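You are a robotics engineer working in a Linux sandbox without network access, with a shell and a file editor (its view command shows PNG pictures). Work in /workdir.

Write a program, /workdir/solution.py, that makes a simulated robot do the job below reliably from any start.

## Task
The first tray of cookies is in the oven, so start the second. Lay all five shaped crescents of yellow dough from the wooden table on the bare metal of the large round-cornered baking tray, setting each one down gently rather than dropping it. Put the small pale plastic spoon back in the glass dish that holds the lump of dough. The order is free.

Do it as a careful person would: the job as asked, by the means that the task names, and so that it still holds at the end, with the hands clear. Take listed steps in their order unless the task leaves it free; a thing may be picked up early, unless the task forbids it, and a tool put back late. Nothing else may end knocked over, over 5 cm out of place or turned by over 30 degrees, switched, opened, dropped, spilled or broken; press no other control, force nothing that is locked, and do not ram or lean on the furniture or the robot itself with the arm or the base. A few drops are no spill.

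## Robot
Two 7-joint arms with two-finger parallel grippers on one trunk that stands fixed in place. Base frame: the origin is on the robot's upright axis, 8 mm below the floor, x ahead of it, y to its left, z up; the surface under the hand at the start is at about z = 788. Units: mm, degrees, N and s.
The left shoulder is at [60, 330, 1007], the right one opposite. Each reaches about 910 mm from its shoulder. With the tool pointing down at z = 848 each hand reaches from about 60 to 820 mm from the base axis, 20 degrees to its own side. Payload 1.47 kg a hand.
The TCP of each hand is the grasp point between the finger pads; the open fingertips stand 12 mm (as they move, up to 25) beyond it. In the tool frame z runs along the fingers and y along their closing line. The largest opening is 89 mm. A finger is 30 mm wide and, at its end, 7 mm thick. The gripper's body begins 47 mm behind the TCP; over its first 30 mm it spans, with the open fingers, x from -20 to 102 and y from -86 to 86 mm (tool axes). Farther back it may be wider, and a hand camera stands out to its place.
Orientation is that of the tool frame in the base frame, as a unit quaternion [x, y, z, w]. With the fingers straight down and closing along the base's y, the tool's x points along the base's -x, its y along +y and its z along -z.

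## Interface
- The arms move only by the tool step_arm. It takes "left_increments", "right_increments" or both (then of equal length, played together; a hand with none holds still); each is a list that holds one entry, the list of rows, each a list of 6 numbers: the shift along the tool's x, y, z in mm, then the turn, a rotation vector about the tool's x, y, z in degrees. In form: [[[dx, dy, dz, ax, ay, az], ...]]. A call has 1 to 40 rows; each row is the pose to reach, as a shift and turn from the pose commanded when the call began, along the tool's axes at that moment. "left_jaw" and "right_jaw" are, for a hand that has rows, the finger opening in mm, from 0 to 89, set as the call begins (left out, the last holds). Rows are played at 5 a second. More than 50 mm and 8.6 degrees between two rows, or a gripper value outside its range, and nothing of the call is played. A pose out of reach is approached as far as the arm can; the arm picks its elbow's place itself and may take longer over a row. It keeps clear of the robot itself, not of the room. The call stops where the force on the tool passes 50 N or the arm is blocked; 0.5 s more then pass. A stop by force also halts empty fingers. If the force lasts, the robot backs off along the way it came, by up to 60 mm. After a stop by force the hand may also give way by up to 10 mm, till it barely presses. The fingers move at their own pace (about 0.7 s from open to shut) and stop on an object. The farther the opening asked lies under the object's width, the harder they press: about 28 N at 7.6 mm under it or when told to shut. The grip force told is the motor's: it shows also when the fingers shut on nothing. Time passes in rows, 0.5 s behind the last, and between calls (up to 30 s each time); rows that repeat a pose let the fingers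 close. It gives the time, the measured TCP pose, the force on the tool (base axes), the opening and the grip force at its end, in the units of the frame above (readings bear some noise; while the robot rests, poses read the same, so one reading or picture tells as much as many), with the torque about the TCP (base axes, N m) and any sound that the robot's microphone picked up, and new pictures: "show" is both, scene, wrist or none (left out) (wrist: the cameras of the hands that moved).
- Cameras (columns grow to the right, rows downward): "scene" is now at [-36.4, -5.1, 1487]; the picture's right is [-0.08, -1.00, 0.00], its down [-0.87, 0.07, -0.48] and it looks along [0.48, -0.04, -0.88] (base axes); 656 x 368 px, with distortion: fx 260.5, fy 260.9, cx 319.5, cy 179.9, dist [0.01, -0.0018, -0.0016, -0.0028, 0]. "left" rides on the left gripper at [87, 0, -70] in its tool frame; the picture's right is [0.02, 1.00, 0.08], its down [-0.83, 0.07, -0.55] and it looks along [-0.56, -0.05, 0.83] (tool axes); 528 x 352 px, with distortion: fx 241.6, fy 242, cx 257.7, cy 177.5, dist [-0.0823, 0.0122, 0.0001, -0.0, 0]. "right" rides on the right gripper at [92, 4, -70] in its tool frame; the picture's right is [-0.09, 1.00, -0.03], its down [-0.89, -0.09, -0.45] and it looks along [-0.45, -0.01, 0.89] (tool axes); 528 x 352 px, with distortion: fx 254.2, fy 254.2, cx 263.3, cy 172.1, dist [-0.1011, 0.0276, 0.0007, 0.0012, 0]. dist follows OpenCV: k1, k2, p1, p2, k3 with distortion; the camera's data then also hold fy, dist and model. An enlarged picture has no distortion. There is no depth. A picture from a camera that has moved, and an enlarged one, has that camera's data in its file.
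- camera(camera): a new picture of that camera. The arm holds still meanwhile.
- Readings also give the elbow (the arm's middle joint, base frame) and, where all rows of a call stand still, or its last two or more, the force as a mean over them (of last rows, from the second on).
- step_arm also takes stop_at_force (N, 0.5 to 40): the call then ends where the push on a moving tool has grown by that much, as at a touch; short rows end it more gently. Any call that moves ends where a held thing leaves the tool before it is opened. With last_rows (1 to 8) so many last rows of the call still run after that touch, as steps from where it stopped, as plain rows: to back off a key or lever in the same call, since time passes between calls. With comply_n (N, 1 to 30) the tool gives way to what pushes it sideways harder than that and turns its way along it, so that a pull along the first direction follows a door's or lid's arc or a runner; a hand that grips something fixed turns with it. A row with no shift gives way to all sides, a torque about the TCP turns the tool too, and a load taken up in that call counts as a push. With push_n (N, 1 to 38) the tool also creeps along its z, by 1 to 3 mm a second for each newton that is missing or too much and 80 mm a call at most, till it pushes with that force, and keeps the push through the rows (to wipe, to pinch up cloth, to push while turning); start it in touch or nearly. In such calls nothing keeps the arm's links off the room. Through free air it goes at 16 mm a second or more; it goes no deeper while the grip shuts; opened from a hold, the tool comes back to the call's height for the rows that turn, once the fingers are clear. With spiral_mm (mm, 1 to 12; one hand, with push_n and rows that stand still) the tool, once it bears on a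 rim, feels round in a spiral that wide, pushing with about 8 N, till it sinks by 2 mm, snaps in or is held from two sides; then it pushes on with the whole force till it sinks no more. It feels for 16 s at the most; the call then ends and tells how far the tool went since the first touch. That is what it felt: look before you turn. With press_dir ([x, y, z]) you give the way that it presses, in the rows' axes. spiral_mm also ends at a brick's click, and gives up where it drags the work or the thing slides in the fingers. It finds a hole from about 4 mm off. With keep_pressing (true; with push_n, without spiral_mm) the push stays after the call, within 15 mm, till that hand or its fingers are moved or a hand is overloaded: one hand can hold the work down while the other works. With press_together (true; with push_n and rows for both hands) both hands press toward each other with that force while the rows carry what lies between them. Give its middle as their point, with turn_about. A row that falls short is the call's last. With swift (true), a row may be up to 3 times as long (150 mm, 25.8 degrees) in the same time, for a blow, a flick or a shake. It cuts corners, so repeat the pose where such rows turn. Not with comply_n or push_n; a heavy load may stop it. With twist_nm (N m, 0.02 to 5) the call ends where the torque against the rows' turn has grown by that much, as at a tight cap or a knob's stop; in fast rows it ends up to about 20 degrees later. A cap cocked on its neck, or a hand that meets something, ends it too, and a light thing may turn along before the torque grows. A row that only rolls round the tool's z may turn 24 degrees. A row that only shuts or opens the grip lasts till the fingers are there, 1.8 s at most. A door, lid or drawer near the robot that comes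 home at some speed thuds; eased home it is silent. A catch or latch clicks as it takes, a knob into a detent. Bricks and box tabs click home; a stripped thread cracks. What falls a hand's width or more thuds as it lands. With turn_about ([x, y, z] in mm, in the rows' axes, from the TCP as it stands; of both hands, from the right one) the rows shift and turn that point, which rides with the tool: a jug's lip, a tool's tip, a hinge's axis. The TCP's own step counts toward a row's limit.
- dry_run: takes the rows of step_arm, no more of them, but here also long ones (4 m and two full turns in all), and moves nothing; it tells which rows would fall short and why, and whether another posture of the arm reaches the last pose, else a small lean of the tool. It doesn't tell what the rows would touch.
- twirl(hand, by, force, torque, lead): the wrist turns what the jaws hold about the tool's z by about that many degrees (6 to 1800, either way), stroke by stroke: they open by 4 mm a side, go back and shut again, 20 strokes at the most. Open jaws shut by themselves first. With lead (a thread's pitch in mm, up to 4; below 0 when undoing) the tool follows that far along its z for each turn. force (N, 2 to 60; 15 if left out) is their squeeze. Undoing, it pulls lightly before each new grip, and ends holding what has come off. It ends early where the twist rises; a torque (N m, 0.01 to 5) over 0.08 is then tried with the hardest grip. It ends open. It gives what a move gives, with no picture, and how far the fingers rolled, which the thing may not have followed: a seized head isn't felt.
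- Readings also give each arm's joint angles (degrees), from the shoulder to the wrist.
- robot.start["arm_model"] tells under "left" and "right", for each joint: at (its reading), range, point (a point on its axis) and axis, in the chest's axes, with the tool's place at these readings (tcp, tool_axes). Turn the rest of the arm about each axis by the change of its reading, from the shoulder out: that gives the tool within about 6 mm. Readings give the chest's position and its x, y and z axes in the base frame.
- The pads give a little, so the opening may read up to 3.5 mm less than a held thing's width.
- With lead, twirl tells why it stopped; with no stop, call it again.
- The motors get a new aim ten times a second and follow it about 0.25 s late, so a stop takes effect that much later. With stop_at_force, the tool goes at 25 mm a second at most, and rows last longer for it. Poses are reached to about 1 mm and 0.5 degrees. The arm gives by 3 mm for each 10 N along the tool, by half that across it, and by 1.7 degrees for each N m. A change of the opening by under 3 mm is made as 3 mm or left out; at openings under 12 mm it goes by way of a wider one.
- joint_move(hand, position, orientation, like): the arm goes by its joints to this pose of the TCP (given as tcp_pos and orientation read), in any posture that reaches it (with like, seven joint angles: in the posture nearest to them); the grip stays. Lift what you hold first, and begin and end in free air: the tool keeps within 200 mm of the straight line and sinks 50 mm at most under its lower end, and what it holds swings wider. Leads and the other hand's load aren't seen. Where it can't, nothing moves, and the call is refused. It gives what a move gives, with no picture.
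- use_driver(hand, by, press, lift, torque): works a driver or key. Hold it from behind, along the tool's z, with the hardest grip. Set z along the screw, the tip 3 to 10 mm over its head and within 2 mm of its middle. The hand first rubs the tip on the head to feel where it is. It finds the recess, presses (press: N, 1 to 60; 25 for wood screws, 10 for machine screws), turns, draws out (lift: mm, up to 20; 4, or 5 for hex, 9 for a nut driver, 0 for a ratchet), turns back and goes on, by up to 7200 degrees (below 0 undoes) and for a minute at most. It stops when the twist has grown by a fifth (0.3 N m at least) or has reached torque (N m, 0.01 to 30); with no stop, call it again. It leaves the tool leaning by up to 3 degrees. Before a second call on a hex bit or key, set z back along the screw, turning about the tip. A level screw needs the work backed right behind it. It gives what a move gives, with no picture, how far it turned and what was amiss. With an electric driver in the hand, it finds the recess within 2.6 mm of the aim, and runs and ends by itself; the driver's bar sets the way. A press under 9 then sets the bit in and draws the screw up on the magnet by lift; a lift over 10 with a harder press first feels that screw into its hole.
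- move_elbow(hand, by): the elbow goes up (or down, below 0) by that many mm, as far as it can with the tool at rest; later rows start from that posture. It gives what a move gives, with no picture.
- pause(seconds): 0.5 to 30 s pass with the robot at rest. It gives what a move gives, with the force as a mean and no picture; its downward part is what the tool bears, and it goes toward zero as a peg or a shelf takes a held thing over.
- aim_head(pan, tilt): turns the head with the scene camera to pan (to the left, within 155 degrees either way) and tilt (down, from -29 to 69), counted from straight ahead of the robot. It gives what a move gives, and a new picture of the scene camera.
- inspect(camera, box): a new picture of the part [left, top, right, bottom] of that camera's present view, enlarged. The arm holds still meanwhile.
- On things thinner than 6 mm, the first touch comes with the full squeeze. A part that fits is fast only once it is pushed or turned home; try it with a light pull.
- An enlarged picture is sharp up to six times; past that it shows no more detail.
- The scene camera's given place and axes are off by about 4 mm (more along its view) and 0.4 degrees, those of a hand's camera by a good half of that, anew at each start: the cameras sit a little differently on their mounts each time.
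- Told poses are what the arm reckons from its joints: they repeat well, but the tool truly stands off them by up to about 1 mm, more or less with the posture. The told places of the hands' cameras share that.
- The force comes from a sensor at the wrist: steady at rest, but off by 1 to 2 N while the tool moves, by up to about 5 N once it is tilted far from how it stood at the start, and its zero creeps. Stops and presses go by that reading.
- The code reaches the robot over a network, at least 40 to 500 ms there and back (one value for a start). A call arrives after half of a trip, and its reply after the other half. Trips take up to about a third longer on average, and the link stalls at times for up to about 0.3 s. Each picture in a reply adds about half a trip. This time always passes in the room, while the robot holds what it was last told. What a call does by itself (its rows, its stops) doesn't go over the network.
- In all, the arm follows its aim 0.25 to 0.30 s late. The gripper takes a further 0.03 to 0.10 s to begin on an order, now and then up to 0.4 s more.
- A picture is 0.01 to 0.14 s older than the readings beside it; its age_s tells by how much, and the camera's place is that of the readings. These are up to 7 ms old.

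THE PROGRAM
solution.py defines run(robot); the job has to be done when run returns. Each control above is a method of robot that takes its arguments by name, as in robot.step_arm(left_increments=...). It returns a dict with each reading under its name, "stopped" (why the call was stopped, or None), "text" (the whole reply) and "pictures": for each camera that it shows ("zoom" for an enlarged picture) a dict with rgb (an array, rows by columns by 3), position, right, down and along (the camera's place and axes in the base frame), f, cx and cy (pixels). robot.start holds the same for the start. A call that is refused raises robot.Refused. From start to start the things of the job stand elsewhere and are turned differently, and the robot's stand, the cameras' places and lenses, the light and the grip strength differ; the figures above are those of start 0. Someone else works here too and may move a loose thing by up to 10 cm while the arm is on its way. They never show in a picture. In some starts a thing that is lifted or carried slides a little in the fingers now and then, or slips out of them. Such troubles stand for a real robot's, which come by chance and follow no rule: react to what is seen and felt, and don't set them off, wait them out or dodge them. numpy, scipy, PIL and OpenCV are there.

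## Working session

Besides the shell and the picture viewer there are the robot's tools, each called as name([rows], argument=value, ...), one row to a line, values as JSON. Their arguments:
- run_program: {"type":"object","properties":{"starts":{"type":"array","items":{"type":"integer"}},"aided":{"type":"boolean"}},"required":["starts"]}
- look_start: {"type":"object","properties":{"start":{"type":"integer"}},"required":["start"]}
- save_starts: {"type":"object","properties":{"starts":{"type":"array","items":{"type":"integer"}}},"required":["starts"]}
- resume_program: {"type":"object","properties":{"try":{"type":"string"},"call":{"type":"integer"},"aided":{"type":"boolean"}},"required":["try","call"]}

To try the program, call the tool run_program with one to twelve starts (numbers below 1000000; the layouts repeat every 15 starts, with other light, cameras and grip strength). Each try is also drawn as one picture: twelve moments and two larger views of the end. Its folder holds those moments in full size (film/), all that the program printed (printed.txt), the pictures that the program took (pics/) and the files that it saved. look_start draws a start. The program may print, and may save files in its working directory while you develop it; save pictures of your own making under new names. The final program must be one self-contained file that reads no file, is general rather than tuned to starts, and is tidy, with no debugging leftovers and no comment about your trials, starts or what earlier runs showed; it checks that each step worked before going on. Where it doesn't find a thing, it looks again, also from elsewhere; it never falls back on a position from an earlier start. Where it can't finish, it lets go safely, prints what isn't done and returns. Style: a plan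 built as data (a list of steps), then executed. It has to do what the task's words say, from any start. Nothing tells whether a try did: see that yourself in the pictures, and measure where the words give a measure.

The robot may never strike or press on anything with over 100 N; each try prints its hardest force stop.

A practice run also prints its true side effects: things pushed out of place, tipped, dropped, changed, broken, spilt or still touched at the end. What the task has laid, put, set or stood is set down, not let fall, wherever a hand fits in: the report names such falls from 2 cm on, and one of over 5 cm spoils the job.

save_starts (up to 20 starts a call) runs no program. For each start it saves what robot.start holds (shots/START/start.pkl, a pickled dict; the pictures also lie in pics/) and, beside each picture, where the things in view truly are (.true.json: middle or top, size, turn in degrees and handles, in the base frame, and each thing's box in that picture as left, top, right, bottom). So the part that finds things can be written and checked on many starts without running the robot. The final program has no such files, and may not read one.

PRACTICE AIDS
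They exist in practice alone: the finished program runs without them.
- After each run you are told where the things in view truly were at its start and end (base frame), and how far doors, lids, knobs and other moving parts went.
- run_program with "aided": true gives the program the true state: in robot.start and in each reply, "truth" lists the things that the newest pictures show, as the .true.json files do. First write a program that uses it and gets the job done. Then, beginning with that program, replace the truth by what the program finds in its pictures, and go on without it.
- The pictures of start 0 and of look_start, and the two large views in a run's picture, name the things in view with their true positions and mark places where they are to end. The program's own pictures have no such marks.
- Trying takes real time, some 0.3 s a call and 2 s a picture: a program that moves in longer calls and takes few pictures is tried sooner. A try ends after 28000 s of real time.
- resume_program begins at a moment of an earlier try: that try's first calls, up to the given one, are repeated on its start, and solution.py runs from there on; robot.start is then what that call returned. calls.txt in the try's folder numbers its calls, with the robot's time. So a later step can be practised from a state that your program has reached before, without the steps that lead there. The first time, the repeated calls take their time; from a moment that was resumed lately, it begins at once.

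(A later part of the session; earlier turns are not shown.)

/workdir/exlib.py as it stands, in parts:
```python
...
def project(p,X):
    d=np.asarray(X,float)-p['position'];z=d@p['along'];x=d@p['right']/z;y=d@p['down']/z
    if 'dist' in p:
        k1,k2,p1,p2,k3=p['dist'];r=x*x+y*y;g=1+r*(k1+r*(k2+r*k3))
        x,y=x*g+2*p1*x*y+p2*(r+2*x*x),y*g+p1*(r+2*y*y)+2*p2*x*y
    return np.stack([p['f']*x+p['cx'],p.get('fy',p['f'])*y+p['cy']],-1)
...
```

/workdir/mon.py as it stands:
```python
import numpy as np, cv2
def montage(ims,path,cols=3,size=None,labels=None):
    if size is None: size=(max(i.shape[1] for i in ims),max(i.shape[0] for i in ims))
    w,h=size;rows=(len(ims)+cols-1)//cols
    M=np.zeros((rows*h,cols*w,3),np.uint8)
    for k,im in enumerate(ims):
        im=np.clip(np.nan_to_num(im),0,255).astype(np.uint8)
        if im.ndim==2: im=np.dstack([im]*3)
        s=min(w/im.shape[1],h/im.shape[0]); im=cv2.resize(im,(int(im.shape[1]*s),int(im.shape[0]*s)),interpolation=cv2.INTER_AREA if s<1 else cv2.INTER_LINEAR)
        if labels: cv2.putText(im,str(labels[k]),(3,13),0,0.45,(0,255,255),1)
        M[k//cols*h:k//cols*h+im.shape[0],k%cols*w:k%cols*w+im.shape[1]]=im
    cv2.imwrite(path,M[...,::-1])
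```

run_program(starts=[1,2,4,6,9,12,13,18], aided=true)

```text
start 1: the program ran to its end; ended at 89 s after 42 calls; force stops 0; side effects: none; picture: runs/003_start1/film.png
truly, at the start (base frame, mm): dough crescent middle [576.0, 409.0, 785.0]; round-cornered baking tray middle [613.0, 21.0, 794.0], turned 98.0 degrees; dough crescent middle [528.0, 388.0, 785.0]; dough crescent middle [455.0, 261.0, 785.0]; dough crescent middle [710.0, 428.0, 785.0]; dough crescent middle [472.0, 375.0, 785.0]; plastic spoon middle [416.0, -414.0, 781.0], turned -32.0 degrees; glass dish middle [748.0, -378.0, 801.0], turned 77.0 degrees
truly, at the end (base frame, mm): dough crescent middle [576.0, 409.0, 785.0]; round-cornered baking tray middle [613.0, 21.0, 794.0], turned 98.0 degrees; dough crescent middle [528.0, 388.0, 785.0]; dough crescent middle [455.0, 261.0, 785.0]; dough crescent middle [472.0, 375.0, 785.0]; plastic spoon middle [416.0, -414.0, 781.0], turned -32.0 degrees; glass dish middle [748.0, -378.0, 801.0], turned 77.0 degrees; dough lump middle [748.0, -353.0, 799.0]; hand mixer middle [703.0, -615.0, 854.0], turned -80.0 degrees
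truly, parts that move: mixer speed slider slides from 0 (shut) to 24 (open) mm: 0 at the start, 0 to 0 on the way, 0 at the end
2] w 88.9 0.0 j7 -32.1 None
left t 30.5 -> [533.4 406.6 875.4] 0 30 jaw None | err [ 0.  -0.6 -0.1] [-0.1  0.3  0.1] F [-0.3, 0.0, 0.0] w 88.9 0.1 j7 -39.6 None
left t 33.6 -> [576. 409. 844.] -9 0 jaw 44 | err [ 0.5 -0.1  0.7] [0.  0.2 0.1] F [0.1, 0.2, -0.3] w 44.0 0.1 j7 -12.6 None
left t 36.3 -> [576. 409. 879.] -9 0 jaw 89 | err [ 0.3 -0.8  0.2] [-0.  -0.2  0.1] F [-0.2, 0.2, -0.1] w 88.4 0.0 j7 -13.8 None
left t 38.3 -> [485.4 385.6 875.4] 0 30 jaw None | err [-0.4  0.3  0.7] [ 0.1 -0.3  0.1] F [0.3, 0.2, 0.3] w 88.4 0.0 j7 -41.6 None
left t 42.0 -> [528. 388. 844.] 59 0 jaw 44 | err [ 1.1 -0.1  0. ] [ 0.1  0.2 -0. ] F [-0.1, 0.2, 0.3] w 44.4 0.0 j7 63.9 None
left t 44.6 -> [528. 388. 879.] 59 0 jaw 89 | err [ 0.4 -0.9  0.2] [-0.1 -0.2 -0. ] F [0.3, -0.1, 0.0] w 88.4 0.0 j7 59.7 None
left t 47.4 -> [412.4 258.6 875.4] 0 30 jaw None | err [0.3 0.3 0.2] [ 0.3 -0.1 -0.1] F [-0.2, 0.0, -0.1] w 88.9 0.0 j7 -0.4 None
left t 51.9 -> [455. 261. 844.] 57 0 jaw 44 | err [-0.2  0.7 -0.4] [ 0.1 -0.2 -0.1] F [-0.2, -0.1, 0.0] w 44.0 0.0 j7 61.2 None
left t 54.5 -> [455. 261. 879.] 57 0 jaw 89 | err [-0.1 -0.1  0.2] [ 0.3  0.  -0.1] F [0.1, 0.3, -0.1] w 88.9 0.0 j7 54.6 None
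left t 57.2 -> [667.4 425.6 875.4] 0 30 jaw None | err [0.3 0.5 0.1] [0.1 0.1 0. ] F [-0.1, -0.1, 0.0] w 88.9 0.1 j7 27.1 None
left t 61.4 -> [710. 428. 844.] -73 0 jaw 44 | err [-0.3  0.5  0.2] [-0.2  0.3 -0.1] F [0.1, 0.4, -0.1] w 43.6 0.1 j7 -58.9 None
left t 63.9 -> [710. 428. 879.] -73 0 jaw 89 | err [-0.4 -0.3 -0.3] [ 0.3 -0.2 -0. ] F [-0.1, 0.2, -0.2] w 88.9 0.0 j7 -59.1 None
left t 67.9 -> [429.4 372.6 875.4] 0 30 jaw None | err [0.8 0.8 1. ] [-0.1 -0.1 -0.3] F [-0.3, -0.1, -0.1] w 88.9 0.0 j7 33.9 None
left t 72.5 -> [472. 375. 844.] 56 0 jaw 44 | err [ 0.   0.3 -0.1] [-0.1 -0.1 -0.1] F [0.1, 0.2, 0.1] w 44.4 0.0 j7 48.2 None
left t 75.3 -> [472. 375. 879.] 56 0 jaw 89 | err [-0.3  0.   0. ] [ 0.   0.  -0.1] F [0.3, 0.2, -0.2] w 88.4 0.0 j7 54.2 None
right t 78.1 -> [ 660.4 -374.5 1056. ] 0 30 jaw None | err [-0.7 -0.9  1.4] [ 0.1 -0.  -0.1] F [0.1, -0.3, -0.3] w 88.9 0.0 j7 -8.2 None
right t 81.1 -> [ 620.4 -304.5 1056. ] 0 30 jaw None | err [-0.4 -0.5  0.1] [ 0.1 -0.   0. ] F [0.2, -0.4, -0.5] w 88.9 0.0 j7 4.8 None
right t 85.2 -> [ 368.4 -410.5  956. ] 0 30 jaw None | err [-0.   0.4  0.5] [ 0.1 -0.   0. ] F [0.1, -0.1, -0.3] w 88.9 0.0 j7 -11.6 None
right t 88.3 -> [ 416. -414.  859.] -32 0 jaw 44 | err [ 0.5  0.3 -0.4] [-0.2  0.1 -0. ] F [0.3, -0.4, -0.4] w 44.4 0.0 j7 20.4 None

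start 2: the program ran to its end; ended at 58 s after 42 calls; force stops 0; side effects: none; picture: runs/003_start2/film.png
truly, at the start (base frame, mm): dough crescent middle [322.0, 303.0, 791.0]; round-cornered baking tray middle [551.0, -17.0, 801.0], turned -81.0 degrees; dough crescent middle [476.0, 212.0, 791.0]; dough crescent middle [631.0, 282.0, 791.0]; dough crescent middle [719.0, 345.0, 791.0]; dough crescent middle [295.0, 243.0, 791.0]; plastic spoon middle [316.0, -455.0, 788.0], turned -91.0 degrees; glass dish middle [541.0, -422.0, 807.0], turned -80.0 degrees
truly, at the end (base frame, mm): dough crescent middle [322.0, 303.0, 791.0]; round-cornered baking tray middle [551.0, -17.0, 801.0], turned -81.0 degrees; dough crescent middle [476.0, 212.0, 791.0]; dough crescent middle [631.0, 282.0, 791.0]; dough crescent middle [719.0, 345.0, 791.0]; dough crescent middle [295.0, 243.0, 791.0]; plastic spoon middle [316.0, -455.0, 788.0], turned -91.0 degrees; glass dish middle [541.0, -422.0, 807.0], turned -80.0 degrees; dough bit middle [515.0, -398.0, 796.0]; dough lump middle [551.0, -445.0, 805.0]; dough bit middle [549.0, -396.0, 795.0]; hand mixer middle [667.0, -670.0, 861.0], turned -80.0 degrees
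truly, parts that move: mixer speed slider slides from 0 (shut) to 24 (open) mm: 0 at the start, 0 to 0 on the way, 0 at the end
] F [1.7, 1.3, -0.3] w 88.7 0.2 j7 12.6 None
left t 24.6 -> [278.  303.1 881.6] 0 30 jaw None | err [  0.1 -10.4  48.3] [ 0.  -0.1 -0.1] F [1.7, 1.4, -0.4] w 88.7 0.1 j7 57.3 None
left t 26.4 -> [322. 303. 851.] 4 0 jaw 44 | err [-0.7  1.3 -1.1] [0.3 0.4 0.3] F [0.0, 0.1, -0.1] w 43.6 0.1 j7 62.6 None
left t 27.8 -> [322. 303. 886.] 4 0 jaw 89 | err [-1.3  1.  -0.3] [-0.2  0.2  0.3] F [0.0, -0.1, 0.1] w 88.7 0.0 j7 62.4 None
left t 29.4 -> [432.  212.1 881.6] 0 30 jaw None | err [-0.8  1.  -0.7] [0.4 0.5 0.1] F [2.1, 1.7, -0.1] w 88.7 0.1 j7 80.6 None
left t 31.2 -> [476. 212. 851.] 6 0 jaw 44 | err [-0.7  0.4 -0.9] [-0.   0.2 -0. ] F [0.2, -0.3, -0.1] w 44.5 0.1 j7 69.5 None
left t 32.7 -> [476. 212. 886.] 6 0 jaw 89 | err [-1.1  1.3 -1.3] [ 0.1  0.3 -0. ] F [0.0, -0.1, -0.1] w 88.7 0.1 j7 68.7 None
left t 35.1 -> [587.  282.1 881.6] 0 30 jaw None | err [-0.6  0.5 -1.6] [0.2 0.3 0.3] F [1.5, 1.3, -0.3] w 88.7 0.1 j7 62.3 None
left t 37.6 -> [631. 282. 851.] 15 0 jaw 44 | err [-1.3  2.1 -1.5] [0.2 0.3 0. ] F [-0.2, 0.0, 0.2] w 43.6 0.0 j7 58.8 None
left t 39.1 -> [631. 282. 886.] 15 0 jaw 89 | err [-0.5  1.4 -1.2] [0.2 0.4 0. ] F [-0.3, -0.1, 0.1] w 88.7 0.0 j7 57.8 None
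left t 40.7 -> [675.  345.1 881.6] 0 30 jaw None | err [-0.7  1.  -1.1] [-0.1  0.2  0.1] F [1.5, 1.5, -0.2] w 88.7 0.2 j7 48.6 None
left t 43.2 -> [719. 345. 851.] -51 0 jaw 44 | err [-0.6  1.7 -2.2] [0.2 0.2 0.2] F [-0.2, -0.2, 0.3] w 43.9 0.1 j7 -23.5 None
left t 44.7 -> [719. 345. 886.] -51 0 jaw 89 | err [-0.4  2.2 -1.9] [0.1 0.3 0.3] F [0.0, -0.1, 0.1] w 88.7 0.1 j7 -24.6 None
left t 47.4 -> [251.  243.1 881.6] 0 30 jaw None | err [49.1 11.4 -0.3] [ 0.1  3.3 -5.2] F [1.8, 1.1, -0.3] w 88.7 0.1 j7 62.9 None
left t 49.2 -> [295. 243. 851.] -17 0 jaw 44 | err [1.1 0.7 0.1] [ 0.   0.2 -0.1] F [0.2, -0.1, 0.3] w 44.5 0.0 j7 57.6 None
left t 50.6 -> [295. 243. 886.] -17 0 jaw 89 | err [0.6 0.5 0.8] [ 0.1  0.1 -0. ] F [-0.2, -0.1, 0.0] w 88.7 0.1 j7 58.3 None
right t 51.8 -> [ 456.3 -415.2 1061.9] 0 30 jaw None | err [-0.2  0.2 -0.6] [0.1 0.1 0.1] F [-0.3, -0.2, 0.5] w 88.7 0.0 j7 -17.1 None
right t 53.1 -> [ 416.3 -345.2 1061.9] 0 30 jaw None | err [-0.1  0.1  0.3] [ 0.1 -0.1  0. ] F [-0.4, -0.1, 0.4] w 88.7 0.0 j7 -7.3 None
right t 55.0 -> [ 271.3 -448.2  961.9] 0 30 jaw None | err [-0.2  0.5 -0.4] [ 0.2 -0.1  0.2] F [-0.2, -0.6, 0.1] w 88.7 0.0 j7 -31.4 None
right t 58.3 -> [ 316. -455.  866.] -91 0 jaw 44 | err [-0.5  0.2  0. ] [-0.1  0.1 -0.1] F [-0.4, 0.1, 0.4] w 44.5 0.0 j7 56.3 None

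start 4: the program crashed; ended at 51 s after 33 calls; force stops 0; side effects: none; picture: runs/003_start4/film.png
truly, at the start (base frame, mm): dough crescent middle [536.0, 338.0, 778.0]; round-cornered baking tray middle [467.0, -20.0, 788.0], turned -84.0 degrees; dough crescent middle [659.0, 301.0, 778.0]; dough crescent middle [602.0, 314.0, 778.0]; dough crescent middle [437.0, 321.0, 778.0]; dough crescent middle [264.0, 331.0, 778.0]; plastic spoon middle [221.0, -521.0, 775.0], turned 69.0 degrees; glass dish middle [549.0, -471.0, 794.0], turned -124.0 degrees
truly, at the end (base frame, mm): dough crescent middle [536.0, 338.0, 778.0]; round-cornered baking tray middle [467.0, -20.0, 788.0], turned -84.0 degrees; dough crescent middle [659.0, 301.0, 778.0]; dough crescent middle [602.0, 314.0, 778.0]; dough crescent middle [437.0, 321.0, 778.0]; dough crescent middle [264.0, 331.0, 778.0]; plastic spoon middle [221.0, -521.0, 775.0], turned 69.0 degrees; glass dish middle [549.0, -471.0, 794.0], turned -124.0 degrees; mixer speed slider middle [610.0, -704.0, 927.0], slid to 0.0 (shut 0.0, open 24.0); dough lump middle [540.0, -494.0, 792.0]; dough bit middle [547.0, -436.0, 783.0]; hand mixer middle [581.0, -706.0, 848.0], turned -88.0 degrees
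truly, parts that move: mixer speed slider slides from 0 (shut) to 24 (open) mm: 0 at the start, 0 to 0 on the way, 0 at the end
1 -0.4  0.1] F [-0.1, 0.1, 0.3] w 88.8 0.0 j7 0.3 None
left t 24.0 -> [494.5 333.1 874. ] 0 30 jaw None | err [-0.  -0.2 -0.4] [-0.1  0.2 -0. ] F [0.0, -0.1, 0.3] w 88.8 0.1 j7 -5.0 None
left t 26.4 -> [536. 338. 838.] -50 0 jaw 44 | err [ 0.2  0.5 -0.1] [-0.2 -0.1 -0.2] F [-0.1, -0.2, 0.0] w 44.5 0.0 j7 -54.2 None
left t 27.9 -> [536. 338. 873.] -50 0 jaw 89 | err [-0.6  0.4  0.4] [-0.1  0.   0. ] F [-0.1, 0.1, -0.1] w 88.8 0.1 j7 -53.1 None
left t 30.1 -> [617.5 296.1 874. ] 0 30 jaw None | err [0.6 1.1 0.7] [ 0.1 -0.1  0. ] F [-0.2, 0.5, 0.3] w 88.8 0.1 j7 -1.5 None
left t 32.1 -> [659. 301. 838.] -27 0 jaw 44 | err [-0.6  0.3  0.3] [0.2 0.1 0.1] F [0.1, 0.0, 0.4] w 44.0 0.0 j7 -28.3 None
left t 33.6 -> [659. 301. 873.] -27 0 jaw 89 | err [-0.8  0.4  0.3] [ 0.1 -0.1  0.2] F [0.0, 0.0, 0.0] w 88.8 0.1 j7 -27.9 None
left t 35.6 -> [560.5 309.1 874. ] 0 30 jaw None | err [-0.9  0.  -0.3] [ 0.1 -0.   0. ] F [-0.3, -0.1, 0.7] w 88.8 0.0 j7 8.8 None
left t 38.9 -> [602. 314. 838.] 77 0 jaw 44 | err [-0.2 -0.6 -0.2] [ 0.1 -0.1  0.2] F [-0.1, -0.2, 0.0] w 44.0 0.1 j7 71.4 None
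left t 40.5 -> [602. 314. 873.] 77 0 jaw 89 | err [-0.4  0.   0. ] [0.2 0.3 0. ] F [-0.1, -0.1, -0.1] w 88.8 0.1 j7 72.5 None
left t 43.5 -> [395.5 316.1 874. ] 0 30 jaw None | err [-0.9 -0.1  0.5] [-0.1 -0.3 -0.3] F [-0.2, 0.5, 0.3] w 88.8 0.2 j7 41.3 None
left t 46.9 -> [437. 321. 838.] -90 0 jaw 44 | err [-0.4 -0.1  0.2] [-0.   0.2 -0. ] F [-0.2, -0.3, -0.2] w 44.0 0.0 j7 -57.1 None
left t 47.8 -> [437. 321. 873.] -90 0 jaw 89 | err [-0.5  0.8  0. ] [-0.1  0.1 -0. ] F [-0.6, 0.8, -0.1] w 88.8 0.1 j7 -57.6 None
left t 50.7 -> [222.5 326.1 874. ] 0 30 jaw None | err [61.4 -1.7  0.2] [  1.9   8.3 -25.8] F [0.1, 0.0, 0.2] w 88.8 0.0 j7 9.1 None
Traceback (most recent call last):
  File "solution.py", line 70, in run
    p=keep(L.go([x,y,z0+65],yaw,0,jaw=44,show='wrist'),'hover')
           ~~~~^^^^^^^^^^^^^^^^^^^^^^^^^^^^^^^^^^^^^^^
  File "solution.py", line 25, in go
    o=s.r.step_arm(**a,**kw);s.take(o);s.yaw=yaw;s.tilt=tilt
Refused: row 1 steps farther than a row can; nothing moved

start 6: the program crashed; ended at 54 s after 30 calls; force stops 0; side effects: none; picture: runs/003_start6/film.png
truly, at the start (base frame, mm): dough crescent middle [278.0, 282.0, 788.0]; round-cornered baking tray middle [567.0, -32.0, 797.0], turned -95.0 degrees; dough crescent middle [414.0, 237.0, 788.0]; dough crescent middle [763.0, 222.0, 788.0]; dough crescent middle [808.0, 346.0, 788.0]; dough crescent middle [347.0, 229.0, 788.0]; plastic spoon middle [413.0, -561.0, 784.0], turned 29.0 degrees; glass dish middle [658.0, -446.0, 804.0], turned -14.0 degrees; dough bit middle [638.0, -429.0, 791.0]; dough bit middle [626.0, -461.0, 792.0]; dough lump middle [683.0, -447.0, 802.0]
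truly, at the end (base frame, mm): dough crescent middle [278.0, 282.0, 788.0]; round-cornered baking tray middle [567.0, -32.0, 797.0], turned -95.0 degrees; dough crescent middle [414.0, 237.0, 788.0]; dough crescent middle [763.0, 222.0, 788.0]; dough crescent middle [808.0, 346.0, 788.0]; dough crescent middle [347.0, 229.0, 788.0]; plastic spoon middle [413.0, -561.0, 784.0], turned 29.0 degrees; glass dish middle [658.0, -446.0, 804.0], turned -14.0 degrees; mixer speed slider middle [634.0, -689.0, 936.0], slid to 0.0 (shut 0.0, open 24.0); dough bit middle [626.0, -461.0, 792.0]; dough bit middle [638.0, -429.0, 791.0]; dough lump middle [683.0, -447.0, 802.0]; hand mixer middle [605.0, -691.0, 857.0], turned -88.0 degrees
truly, parts that move: mixer speed slider slides from 0 (shut) to 24 (open) mm: 0 at the start, 0 to 0 on the way, 0 at the end
675.6  260.8 1009.4] 0 30 jaw None | err [0.5 0.2 0.8] [ 0.   0.1 -0.1] F [0.4, -0.4, 0.8] w 88.8 0.0 j7 6.2 None
left t 20.8 -> [ 475.6  260.8 1009.4] 0 30 jaw None | err [-0.4  0.3 -0.3] [ 0.1 -0.   0. ] F [0.1, -0.1, 0.3] w 88.8 0.1 j7 31.0 None
left t 23.2 -> [ 275.6  260.8 1009.4] 0 30 jaw None | err [0.2 0.3 0.1] [ 0.1 -0.3 -0.1] F [0.7, -0.3, 0.6] w 88.8 0.0 j7 36.5 None
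left t 25.8 -> [233.6 279.6 879.4] 0 30 jaw None | err [16.9 -8.6 52.5] [ 0.1 -0.   0. ] F [0.1, -0.3, 0.4] w 88.8 0.0 j7 69.1 None
left t 28.6 -> [278. 282. 847.] 27 0 jaw 44 | err [-0.2  0.9 -0.7] [0.1 0.1 0. ] F [-0.1, -0.3, 0.0] w 44.0 0.1 j7 91.2 None
left t 30.3 -> [278. 282. 882.] 27 0 jaw 89 | err [-0.6  0.1  0.4] [ 0.1  0.1 -0.1] F [0.5, -0.1, -0.1] w 88.8 0.1 j7 92.0 None
left t 32.4 -> [369.6 234.6 879.4] 0 30 jaw None | err [ 0.3  0.8 -0.2] [0.2 0.3 0.1] F [-0.3, -0.1, 0.1] w 88.8 0.1 j7 77.3 None
left t 36.0 -> [414. 237. 847.] 71 0 jaw 44 | err [ 0.   0.8 -0.6] [ 0.1  0.2 -0.1] F [0.4, -0.4, 0.0] w 43.5 0.1 j7 137.4 None
left t 38.2 -> [414. 237. 882.] 71 0 jaw 89 | err [-0.6  0.6 -0.5] [ 0.2 -0.  -0.1] F [0.1, -0.1, 0.3] w 88.8 0.0 j7 136.9 None
left t 41.4 -> [718.6 219.6 879.4] 0 30 jaw None | err [-0.2  0.5 -1.4] [0.2 0.5 0.1] F [0.1, -0.4, 0.6] w 88.8 0.0 j7 56.9 None
left t 44.9 -> [763. 222. 847.] 30 0 jaw 44 | err [-0.4  1.4 -1.3] [-0.1  0.1  0.1] F [0.3, -0.2, 0.0] w 44.0 0.1 j7 55.6 None
left t 48.0 -> [763. 222. 882.] 30 0 jaw 89 | err [-0.4  1.2 -1.2] [-0.1  0.2  0.1] F [0.3, -0.4, -0.4] w 88.8 0.1 j7 51.1 None
left t 50.1 -> [763.6 343.6 879.4] 0 30 jaw None | err [-0.7 -0.9 -1.4] [ 0.1 -0.  -0.1] F [0.1, -0.7, 0.7] w 88.8 0.1 j7 41.0 None
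left t 53.4 -> [808. 346. 847.] 58 0 jaw 44 | err [-10.7   2.2   5.6] [  5.1  -4.1 -12.6] F [0.5, 0.5, 0.2] w 44.4 0.0 j7 57.9 None
Traceback (most recent call last):
  File "solution.py", line 72, in run
    L.go([x,y,z0+100],jaw=89)
    ~~~~^^^^^^^^^^^^^^^^^^^^^
  File "solution.py", line 25, in go
    o=s.r.step_arm(**a,**kw);s.take(o);s.yaw=yaw;s.tilt=tilt
Refused: row 1 steps farther than a row can; nothing moved

start 9: the program crashed; ended at 47 s after 25 calls; force stops 0; side effects: none; picture: runs/003_start9/film.png
truly, at the start (base frame, mm): dough crescent middle [525.0, 248.0, 788.0]; round-cornered baking tray middle [596.0, -155.0, 797.0], turned -92.0 degrees; dough crescent middle [626.0, 170.0, 788.0]; dough crescent middle [812.0, 116.0, 788.0]; dough crescent middle [666.0, 84.0, 788.0]; dough crescent middle [354.0, 193.0, 788.0]; plastic spoon middle [335.0, -653.0, 784.0], turned 92.0 degrees; glass dish middle [560.0, -520.0, 804.0], turned -101.0 degrees; dough bit middle [545.0, -488.0, 792.0]
truly, at the end (base frame, mm): dough crescent middle [525.0, 248.0, 788.0]; round-cornered baking tray middle [596.0, -155.0, 797.0], turned -92.0 degrees; dough crescent middle [626.0, 170.0, 788.0]; dough crescent middle [812.0, 116.0, 788.0]; dough crescent middle [666.0, 84.0, 788.0]; dough crescent middle [354.0, 193.0, 788.0]; plastic spoon middle [335.0, -653.0, 784.0], turned 92.0 degrees; glass dish middle [560.0, -520.0, 804.0], turned -101.0 degrees; dough bit middle [545.0, -488.0, 792.0]; dough lump middle [561.0, -545.0, 802.0]; mixer speed slider middle [612.0, -818.0, 936.0], slid to 0.0 (shut 0.0, open 24.0)
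truly, parts that move: mixer speed slider slides from 0 (shut) to 24 (open) mm: 0 at the start, 0 to 0 on the way, 0 at the end
 | err [-0.7 -0.1  0.1] [ 0.2 -0.1  0.1] F [0.5, 1.2, -0.1] w 88.8 0.1 j7 -4.3 None
left t 11.8 -> [ 512.8  249.9 1154.3] 0 30 jaw None | err [-0.  -0.7 -0.4] [ 0.3 -0.1 -0.2] F [0.2, 0.2, 0.0] w 88.8 0.1 j7 12.1 None
left t 15.7 -> [ 5.3280e+02 -1.0000e-01  1.1743e+03] 0 30 jaw None | err [-0.1 -0.6 -0.4] [ 0.2 -0.3  0.1] F [0.3, 0.1, 0.5] w 88.8 0.0 j7 48.5 None
left t 18.9 -> [ 672.8  162.1 1004.3] 0 30 jaw None | err [-0.  -1.6  0.3] [ 0.1 -0.3  0. ] F [0.0, 0.1, 0.2] w 88.8 0.0 j7 33.8 None
left t 22.1 -> [ 472.8  162.1 1004.3] 0 30 jaw None | err [ 0.7 -0.1  0.5] [ 0.2 -0.   0.1] F [0.1, 0.0, 0.1] w 88.8 0.0 j7 30.3 None
left t 24.6 -> [ 272.8  162.1 1004.3] 0 30 jaw None | err [ 0.6 -0.2 -0.2] [ 0.1 -0.3  0. ] F [0.3, -0.2, 0.5] w 88.8 0.0 j7 37.5 None
left t 27.5 -> [477.8 247.9 874.3] 0 30 jaw None | err [ 0.5 -0.8 -0.5] [0.1 0.1 0. ] F [-0.1, 0.1, 0.1] w 88.8 0.0 j7 26.6 None
left t 30.0 -> [525. 248. 847.] -19 0 jaw 44 | err [ 0.7 -0.4 -0.2] [0.2 0.2 0.1] F [-0.2, 0.0, 0.0] w 44.0 0.0 j7 -6.6 None
left t 32.3 -> [525. 248. 882.] -19 0 jaw 89 | err [ 0.5 -0.2  0.5] [ 0.1 -0.   0.3] F [0.1, 0.1, 0.1] w 88.8 0.1 j7 -7.4 None
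left t 34.3 -> [578.8 169.9 874.3] 0 30 jaw None | err [ 0.3 -0.6 -0.4] [ 0.   0.2 -0.1] F [0.1, 0.0, 0.2] w 88.8 0.0 j7 53.7 None
left t 38.0 -> [626. 170. 847.] 69 0 jaw 44 | err [ 0.4 -0.5  0.4] [-0.   0.3 -0.2] F [-0.1, 0.0, 0.0] w 43.7 0.1 j7 85.5 None
left t 39.7 -> [626. 170. 882.] 69 0 jaw 89 | err [ 0.1  0.  -0.7] [ 0.1  0.1 -0.3] F [0.0, 0.4, -0.4] w 88.8 0.0 j7 85.3 None
left t 42.7 -> [764.8 115.9 874.3] 0 30 jaw None | err [ 0.6 -0.5  0.4] [ 0.1 -0.1 -0.1] F [0.1, 0.1, 0.1] w 88.8 0.0 j7 38.7 None
left t 46.0 -> [812. 116. 847.] -71 0 jaw 44 | err [-19.9   0.   10.6] [-9.6 -6.5 27.3] F [-0.1, -0.1, 0.3] w 44.0 0.1 j7 -25.2 None
Traceback (most recent call last):
  File "solution.py", line 72, in run
    L.go([x,y,z0+100],jaw=89)
    ~~~~^^^^^^^^^^^^^^^^^^^^^
  File "solution.py", line 25, in go
    o=s.r.step_arm(**a,**kw);s.take(o);s.yaw=yaw;s.tilt=tilt
Refused: row 1 steps farther than a row can; nothing moved

start 12: the program ran to its end; ended at 59 s after 42 calls; force stops 0; side effects: none; picture: runs/003_start12/film.png
truly, at the start (base frame, mm): dough crescent middle [307.0, 320.0, 786.0]; round-cornered baking tray middle [600.0, -26.0, 795.0], turned -83.0 degrees; dough crescent middle [720.0, 263.0, 786.0]; dough crescent middle [533.0, 345.0, 786.0]; dough crescent middle [525.0, 270.0, 786.0]; dough crescent middle [258.0, 229.0, 786.0]; plastic spoon middle [339.0, -330.0, 782.0], turned -1.0 degrees; glass dish middle [618.0, -466.0, 802.0], turned -64.0 degrees
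truly, at the end (base frame, mm): dough crescent middle [307.0, 320.0, 786.0]; round-cornered baking tray middle [600.0, -26.0, 795.0], turned -83.0 degrees; dough crescent middle [720.0, 263.0, 786.0]; dough crescent middle [533.0, 345.0, 786.0]; dough crescent middle [525.0, 270.0, 786.0]; dough crescent middle [258.0, 229.0, 786.0]; plastic spoon middle [339.0, -330.0, 782.0], turned -1.0 degrees; glass dish middle [618.0, -466.0, 802.0], turned -64.0 degrees; dough lump middle [634.0, -485.0, 800.0]
truly, parts that move: mixer speed slider slides from 0 (shut) to 24 (open) mm: 0 at the start, 0 to 0 on the way, 0 at the end
. ] F [-0.6, 0.6, -0.3] w 88.8 0.0 j7 11.6 None
left t 23.9 -> [259.7 319.1 875.4] 0 30 jaw None | err [  5.8 -16.4  64.4] [ 0.3  0.2 -0.3] F [-1.1, 0.5, 0.0] w 88.8 0.1 j7 50.2 None
left t 26.2 -> [307. 320. 845.] -52 0 jaw 44 | err [ 0.7  0.1 -0.9] [-0.1  0.2  0.2] F [0.2, -0.2, 0.2] w 43.5 0.1 j7 3.2 None
left t 27.7 -> [307. 320. 880.] -52 0 jaw 89 | err [ 0.3 -0.7 -0.5] [0.  0.  0.2] F [0.2, 0.0, 0.1] w 88.8 0.1 j7 3.6 None
left t 30.1 -> [672.7 262.1 875.4] 0 30 jaw None | err [ 0.9  1.5 -0.5] [-0.2  0.2  0.2] F [-0.7, 0.2, 0.0] w 88.8 0.1 j7 58.5 None
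left t 32.6 -> [720. 263. 845.] -57 0 jaw 44 | err [ 0.8  2.5 -0.2] [-0.1  0.2  0.2] F [0.2, 0.9, 0.3] w 44.5 0.1 j7 -23.6 None
left t 34.1 -> [720. 263. 880.] -57 0 jaw 89 | err [-0.1  2.  -0.4] [-0.1  0.2  0.3] F [0.2, -0.2, 0.2] w 88.8 0.1 j7 -24.4 None
left t 37.2 -> [485.7 344.1 875.4] 0 30 jaw None | err [ 1.2  0.9 -0.9] [-0.2  0.1  0.3] F [-1.0, 0.6, -0.1] w 88.8 0.1 j7 55.7 None
left t 39.2 -> [533. 345. 845.] -24 0 jaw 44 | err [ 1.3  0.6 -0.3] [-0.1  0.   0.3] F [-0.1, -0.2, 0.1] w 43.5 0.1 j7 20.9 None
left t 40.6 -> [533. 345. 880.] -24 0 jaw 89 | err [ 1.4  1.  -1.1] [-0.1  0.2  0.2] F [-0.2, -0.3, 0.0] w 88.8 0.1 j7 20.0 None
left t 42.4 -> [477.7 269.1 875.4] 0 30 jaw None | err [ 1.1  0.8 -0.2] [-0.3 -0.   0.3] F [-0.9, 0.6, 0.1] w 88.8 0.0 j7 69.8 None
left t 44.5 -> [525. 270. 845.] 42 0 jaw 44 | err [ 1.2  0.5 -0.9] [-0.2  0.3  0.1] F [0.1, -0.6, 0.1] w 44.0 0.0 j7 95.3 None
left t 46.0 -> [525. 270. 880.] 42 0 jaw 89 | err [ 1.   1.  -0.3] [-0.1  0.1  0.2] F [-0.1, -0.3, -0.1] w 88.3 0.1 j7 94.3 None
left t 48.5 -> [210.7 228.1 875.4] 0 30 jaw None | err [41.5  3.4  1.4] [-0.4  3.8  5.6] F [-1.0, 0.6, -0.2] w 88.3 0.2 j7 97.2 None
left t 51.6 -> [258. 229. 845.] 79 0 jaw 44 | err [0.6 0.5 0.4] [0.3 0.4 0.1] F [0.3, 0.0, 0.1] w 44.0 0.1 j7 159.0 None
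left t 53.1 -> [258. 229. 880.] 79 0 jaw 89 | err [0.3 0.2 0.6] [0.2 0.3 0.1] F [0.0, -0.3, 0.0] w 88.8 0.1 j7 159.8 None
right t 54.3 -> [ 533.7 -470.7 1059.3] 0 30 jaw None | err [-0.1 -0.2  0.4] [0.1 0.1 0. ] F [0.1, 0.4, 0.1] w 88.8 0.0 j7 -18.7 None
right t 55.6 -> [ 493.7 -400.7 1059.3] 0 30 jaw None | err [-0.  -0.1  0.3] [ 0. -0.  0.] F [0.2, 0.4, 0.2] w 88.8 0.1 j7 -6.3 None
right t 57.6 -> [ 294.7 -334.7  959.3] 0 30 jaw None | err [ 0.4 -0.3 -0.2] [ 0. -0.  0.] F [0.0, 0.4, 0.1] w 88.8 0.0 j7 2.5 None
right t 59.4 -> [ 339. -330.  860.] -1 0 jaw 44 | err [ 0.7 -0.5  0.2] [0.1 0.1 0.2] F [0.2, -0.2, 0.7] w 44.5 0.0 j7 3.6 None

start 13: the program crashed; ended at 44 s after 25 calls; force stops 0; side effects: none; picture: runs/003_start13/film.png
truly, at the start (base frame, mm): dough crescent middle [562.0, 162.0, 793.0]; round-cornered baking tray middle [594.0, -132.0, 802.0], turned -92.0 degrees; dough crescent middle [460.0, 231.0, 793.0]; dough crescent middle [812.0, 135.0, 793.0]; dough crescent middle [764.0, 198.0, 793.0]; dough crescent middle [329.0, 169.0, 793.0]; plastic spoon middle [288.0, -369.0, 789.0], turned -33.0 degrees; glass dish middle [662.0, -554.0, 809.0], turned -57.0 degrees
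truly, at the end (base frame, mm): dough crescent middle [562.0, 162.0, 793.0]; round-cornered baking tray middle [594.0, -132.0, 802.0], turned -92.0 degrees; dough crescent middle [460.0, 231.0, 793.0]; dough crescent middle [812.0, 135.0, 793.0]; dough crescent middle [764.0, 198.0, 793.0]; dough crescent middle [329.0, 169.0, 793.0]; plastic spoon middle [288.0, -369.0, 789.0], turned -33.0 degrees; glass dish middle [662.0, -554.0, 809.0], turned -57.0 degrees; dough bit middle [629.0, -543.0, 797.0]; dough bit middle [660.0, -528.0, 796.0]; dough lump middle [680.0, -572.0, 807.0]; mixer speed slider middle [609.0, -795.0, 941.0], slid to 0.0 (shut 0.0, open 24.0)
truly, parts that move: mixer speed slider slides from 0 (shut) to 24 (open) mm: 0 at the start, 0 to 0 on the way, 0 at the end
.7] 0 30 jaw None | err [ 0.1 -0.4 -0.1] [ 0.1 -0.  -0.2] F [-0.4, 0.1, 0.0] w 88.8 0.1 j7 -1.9 None
left t 11.4 -> [ 515.6  244.9 1165.5] 0 30 jaw None | err [-0.5  0.4  0.4] [ 0.2 -0.   0.1] F [0.3, 0.3, -0.3] w 88.8 0.0 j7 23.0 None
left t 15.7 -> [ 535.6   -5.1 1185.5] 0 30 jaw None | err [-0.3  1.   0.5] [-0.  -0.   0.1] F [0.0, -0.1, 0.0] w 88.8 0.0 j7 46.7 None
left t 18.7 -> [ 675.6  173.9 1015.5] 0 30 jaw None | err [-0.4 -1.   0.4] [0.1 0.1 0. ] F [0.2, -0.2, -0.2] w 88.8 0.0 j7 24.4 None
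left t 20.8 -> [ 475.6  173.9 1015.5] 0 30 jaw None | err [-1.8 -0.5 -1.3] [ 0.1 -0.1  0. ] F [0.2, 0.2, -0.9] w 88.8 0.0 j7 41.1 None
left t 22.9 -> [ 275.6  173.9 1015.5] 0 30 jaw None | err [-0.6 -0.3 -0.5] [-0.  -0.4  0.1] F [0.1, -0.3, -0.1] w 88.8 0.0 j7 51.0 None
left t 25.5 -> [517.6 156.9 885.5] 0 30 jaw None | err [ 0.3 -0.2  0.3] [0.1 0.2 0.1] F [-0.2, -0.1, 0.0] w 88.8 0.1 j7 60.1 None
left t 27.8 -> [562. 162. 852.] -31 0 jaw 44 | err [0.1 0.5 0.7] [-0.1 -0.1  0.1] F [0.2, 0.1, -0.4] w 44.0 0.1 j7 -9.4 None
left t 30.4 -> [562. 162. 887.] -31 0 jaw 89 | err [0.5 0.4 0. ] [0.1 0.2 0.2] F [0.3, -0.1, -0.1] w 88.8 0.3 j7 -9.7 None
left t 32.3 -> [415.6 225.9 885.5] 0 30 jaw None | err [-0.4 -0.2 -0.3] [-0.  -0.   0.1] F [0.3, 0.1, -0.2] w 88.8 0.1 j7 28.1 None
left t 35.6 -> [460. 231. 852.] 65 0 jaw 44 | err [-0.4 -0.5 -0.1] [ 0.1 -0.1 -0.1] F [0.2, 0.1, -0.2] w 44.4 0.0 j7 78.5 None
left t 37.5 -> [460. 231. 887.] 65 0 jaw 89 | err [-0.5 -0.5 -0.2] [ 0.  -0.3 -0.2] F [0.4, 0.0, 0.0] w 88.8 0.1 j7 75.8 None
left t 40.4 -> [767.6 129.9 885.5] 0 30 jaw None | err [-0.2 -0.2 -0.6] [0.2 0.1 0.2] F [0.1, 0.0, -0.2] w 88.8 0.0 j7 48.3 None
left t 43.0 -> [812. 135. 852.] 73 0 jaw 44 | err [-23.8  -3.7  16.2] [ 12.2  -8.9 -36.1] F [0.5, -0.2, 0.0] w 43.6 0.0 j7 59.8 None
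Traceback (most recent call last):
  File "solution.py", line 72, in run
    L.go([x,y,z0+100],jaw=89)
    ~~~~^^^^^^^^^^^^^^^^^^^^^
  File "solution.py", line 25, in go
    o=s.r.step_arm(**a,**kw);s.take(o);s.yaw=yaw;s.tilt=tilt
Refused: row 1 steps farther than a row can; nothing moved

start 18: the program ran to its end; ended at 73 s after 42 calls; force stops 0; side effects: none; picture: runs/003_start18/film.png
truly, at the start (base frame, mm): dough crescent middle [277.0, 349.0, 784.0]; round-cornered baking tray middle [558.0, -9.0, 793.0], turned 93.0 degrees; dough crescent middle [355.0, 226.0, 784.0]; dough crescent middle [708.0, 376.0, 783.0]; dough crescent middle [472.0, 358.0, 784.0]; dough crescent middle [496.0, 307.0, 784.0]; plastic spoon middle [282.0, -411.0, 780.0], turned 125.0 degrees; glass dish middle [674.0, -409.0, 800.0], turned -3.0 degrees
truly, at the end (base frame, mm): dough crescent middle [277.0, 349.0, 784.0]; round-cornered baking tray middle [558.0, -9.0, 793.0], turned 93.0 degrees; dough crescent middle [355.0, 226.0, 784.0]; dough crescent middle [472.0, 358.0, 784.0]; dough crescent middle [496.0, 307.0, 784.0]; plastic spoon middle [282.0, -411.0, 780.0], turned 125.0 degrees; glass dish middle [674.0, -409.0, 800.0], turned -3.0 degrees; dough lump middle [699.0, -404.0, 798.0]; hand mixer middle [618.0, -668.0, 853.0], turned -84.0 degrees
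truly, parts that move: mixer speed slider slides from 0 (shut) to 24 (open) mm: 0 at the start, 0 to 0 on the way, 0 at the end
w 88.8 0.1 j7 -23.4 None
left t 27.7 -> [233.2 346.1 877.7] 0 30 jaw None | err [ 25.3 -14.7  76.7] [ 0.1  0.1 -0.1] F [-0.1, 0.3, -0.4] w 88.8 0.1 j7 -27.4 None
left t 30.5 -> [277. 349. 843.] -34 0 jaw 44 | err [ 0.7 -0.9  1. ] [-0.2  0.1  0. ] F [-0.4, -0.1, 0.1] w 44.4 0.1 j7 -61.0 None
left t 33.3 -> [277. 349. 878.] -34 0 jaw 89 | err [ 0.  -0.8  0.3] [-0.2  0.1  0.1] F [-0.4, 0.0, 0.0] w 88.8 0.0 j7 -60.3 None
left t 36.5 -> [311.2 223.1 877.7] 0 30 jaw None | err [ 0.5 -1.2  0.3] [ 0.1 -0.3  0.3] F [-0.7, 0.2, -0.6] w 88.8 0.0 j7 74.6 None
left t 39.4 -> [355. 226. 843.] -48 0 jaw 44 | err [ 0.5 -0.6  0.2] [0.  0.1 0.2] F [-0.7, -0.1, 0.0] w 43.9 0.1 j7 11.7 None
left t 41.5 -> [355. 226. 878.] -48 0 jaw 89 | err [ 0.6 -0.9  0.7] [-0.2 -0.2  0.2] F [0.0, -0.1, 0.1] w 88.8 0.0 j7 10.6 None
left t 44.1 -> [664.2 373.1 877.7] 0 30 jaw None | err [ 1.1 -0.5  0.4] [-0.1 -0.  -0. ] F [-0.2, 0.2, -0.1] w 88.8 0.0 j7 43.9 None
left t 47.4 -> [708. 376. 843.] -23 0 jaw 44 | err [0.7 0.  0.3] [-0.2  0.   0.2] F [0.1, 0.0, 0.0] w 43.7 0.1 j7 -1.7 None
left t 49.4 -> [708. 376. 878.] -23 0 jaw 89 | err [-0.1  0.4  0.5] [-0.2 -0.3  0.2] F [0.2, 0.0, 0.1] w 88.3 0.0 j7 -2.5 None
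left t 51.7 -> [428.2 355.1 877.7] 0 30 jaw None | err [-0.3 -0.7 -0.3] [ 0.1 -0.1 -0.1] F [-0.1, 0.3, -0.1] w 88.3 0.1 j7 50.2 None
left t 54.1 -> [472. 358. 843.] 6 0 jaw 44 | err [ 0.8 -0.3  0.1] [-0.1  0.1  0.1] F [0.2, -0.5, 0.0] w 43.7 0.0 j7 33.9 None
left t 56.1 -> [472. 358. 878.] 6 0 jaw 89 | err [0.4 0.5 0.6] [-0.1 -0.   0.2] F [-0.2, -0.1, 0.1] w 88.8 0.1 j7 32.1 None
left t 57.9 -> [452.2 304.1 877.7] 0 30 jaw None | err [0.5 0.  0.3] [ 0.1 -0.2  0.3] F [-0.6, 0.5, -0.1] w 88.8 0.1 j7 62.0 None
left t 61.0 -> [496. 307. 843.] -50 0 jaw 44 | err [0.2 0.4 0.5] [-0.1  0.   0. ] F [-0.4, 0.1, 0.1] w 43.9 0.1 j7 -10.9 None
left t 63.1 -> [496. 307. 878.] -50 0 jaw 89 | err [0.9 0.5 0.4] [-0.2 -0.2  0.1] F [-0.1, 0.0, 0.1] w 88.8 0.1 j7 -12.8 None
right t 64.5 -> [ 590.9 -405.6 1055.4] 0 30 jaw None | err [-0.   0.2  0.2] [ 0.2 -0.1  0.1] F [-0.1, -0.5, 0.2] w 88.8 0.2 j7 -11.4 None
right t 66.2 -> [ 550.9 -335.6 1055.4] 0 30 jaw None | err [-0.7  0.1  0.3] [ 0.1 -0.3  0. ] F [0.0, 0.0, -0.3] w 88.8 0.2 j7 2.2 None
right t 69.1 -> [ 238.9 -407.6  955.4] 0 30 jaw None | err [ 1.2  0.3 -0.5] [ 0.1 -0.6  0.1] F [0.6, 0.1, 0.4] w 88.8 0.0 j7 -19.0 None
right t 72.3 -> [ 282. -411.  858.] -55 0 jaw 44 | err [-0.2  0.1 -0.5] [-0.1 -0.1 -0.2] F [-0.2, -0.2, -0.3] w 44.4 0.0 j7 42.8 None
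```

```bash
cd /workdir; grep -h -v "None$" runs/*/printed.txt | grep "^left t\|^right t" | grep -v "force on" | cut -c1-260 | head -20; ls runs
```

```text
002_start0
003_start1
003_start12
003_start13
003_start18
003_start2
003_start4
003_start6
003_start9
```

```bash
cd /workdir; cat > an.py <<'E'
import pickle,glob,numpy as np,cv2
from mon import *
from exlib import project
def ortho(p,c,z,half,res):
    hx,hy=(half,half) if np.isscalar(half) else half
    xs=c[0]-np.arange(-hx,hx,res);ys=c[1]-np.arange(-hy,hy,res)
    X=np.stack([*np.meshgrid(xs,ys,indexing='ij'),np.full((len(xs),len(ys)),z)],-1)
    uv=project(p,X).astype(np.float32)
    return cv2.remap(p['rgb'].astype(np.float32),uv[...,0],uv[...,1],cv2.INTER_LINEAR)
def load(pat='runs/003*/data.pkl'):
    return [(f,*pickle.load(open(f,'rb'))) for f in sorted(glob.glob(pat))]
E
python - <<'E'
from an import *
ims=[]
for f,z0,D in load():
    T=[d for d in D if d[0]=='head'][0][3];C=[t for t in T if 'cres' in t['name']]
    top=[d for d in D if d[0]=='topz'];hov=[d for d in D if d[0]=='hoverz']
    o=np.argsort([c['centre'][0] for c in C])
    for k in (o[0],o[-1]):
        c=C[k]['centre']
        for p in (top[k][2],hov[k][2]):
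            im=ortho(p,c,z0+6,40,.4);ims.append(im)
            l=np.log(cv2.GaussianBlur(im,(0,0),1.5)+5)
            a=l[...,1]-l[...,2];b=l[...,1]-l[...,0]
            ims.append(128+(a-np.median(a))*250);ims.append(128+(b-np.median(b))*1200)
montage(ims,'v/m0.png',12,(160,160))
E
```

```text
(no output)
```

View /workdir/v/m0.png

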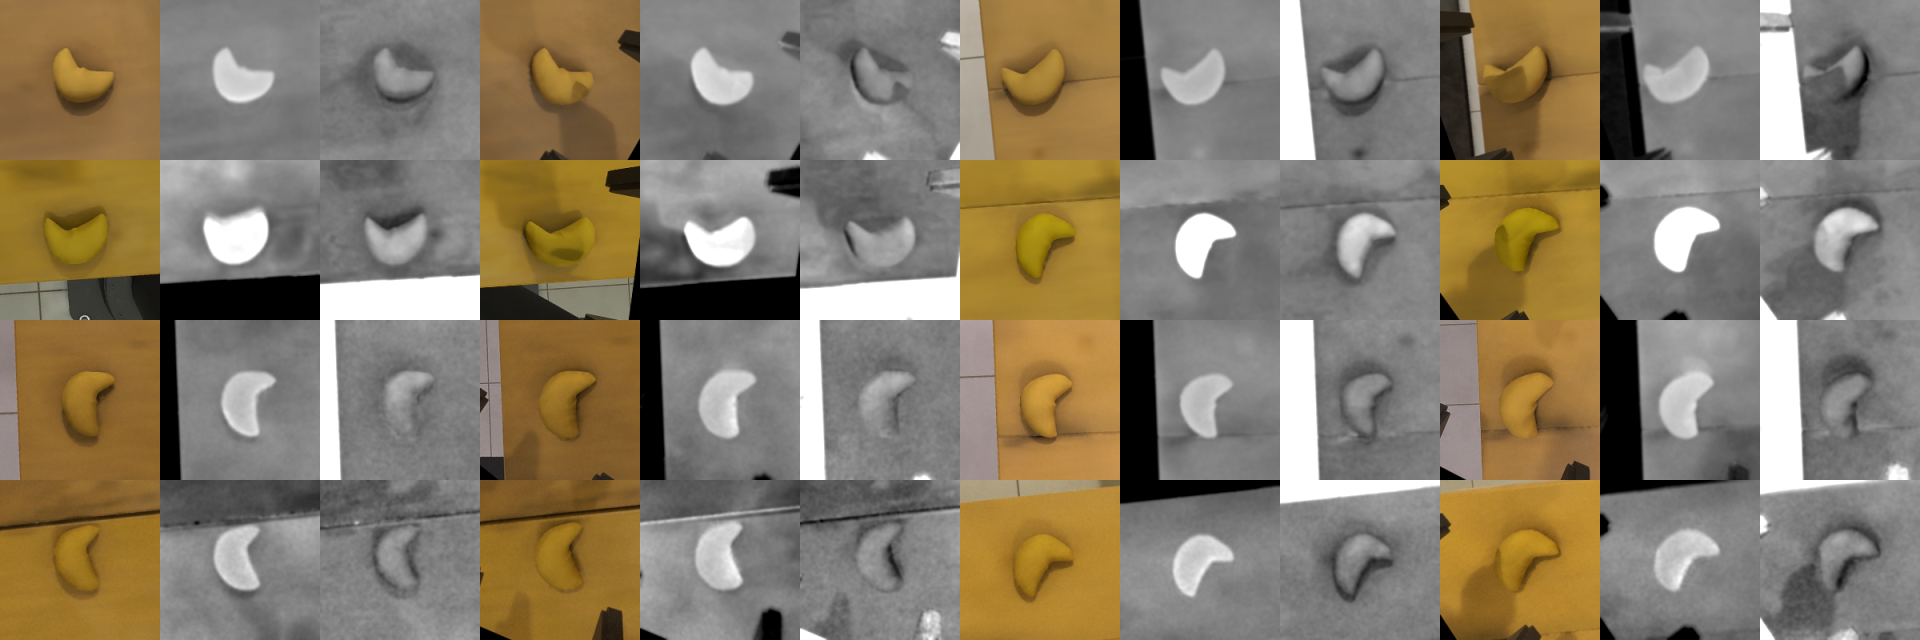

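```bash
cd /workdir; python - <<'E'
from an import *
ims=[]
def sat(im):
    l=cv2.GaussianBlur(im.astype(np.float32),(0,0),.7)
    return (l[...,1]-l[...,2])/(l[...,1]+8)
for f,z0,D in load():
    g=lambda t:[d[2] for d in D if d[0]==t]
    ims+=[(sat(g('survey')[1]['rgb'])-.35)*400,g('dishz')[0]['rgb'],(sat(g('dishz')[0]['rgb'])-.2)*330,g('shover')[0]['rgb']]
montage(ims,'v/m0.png',4,(480,340))
E
```

```text
(no output)
```

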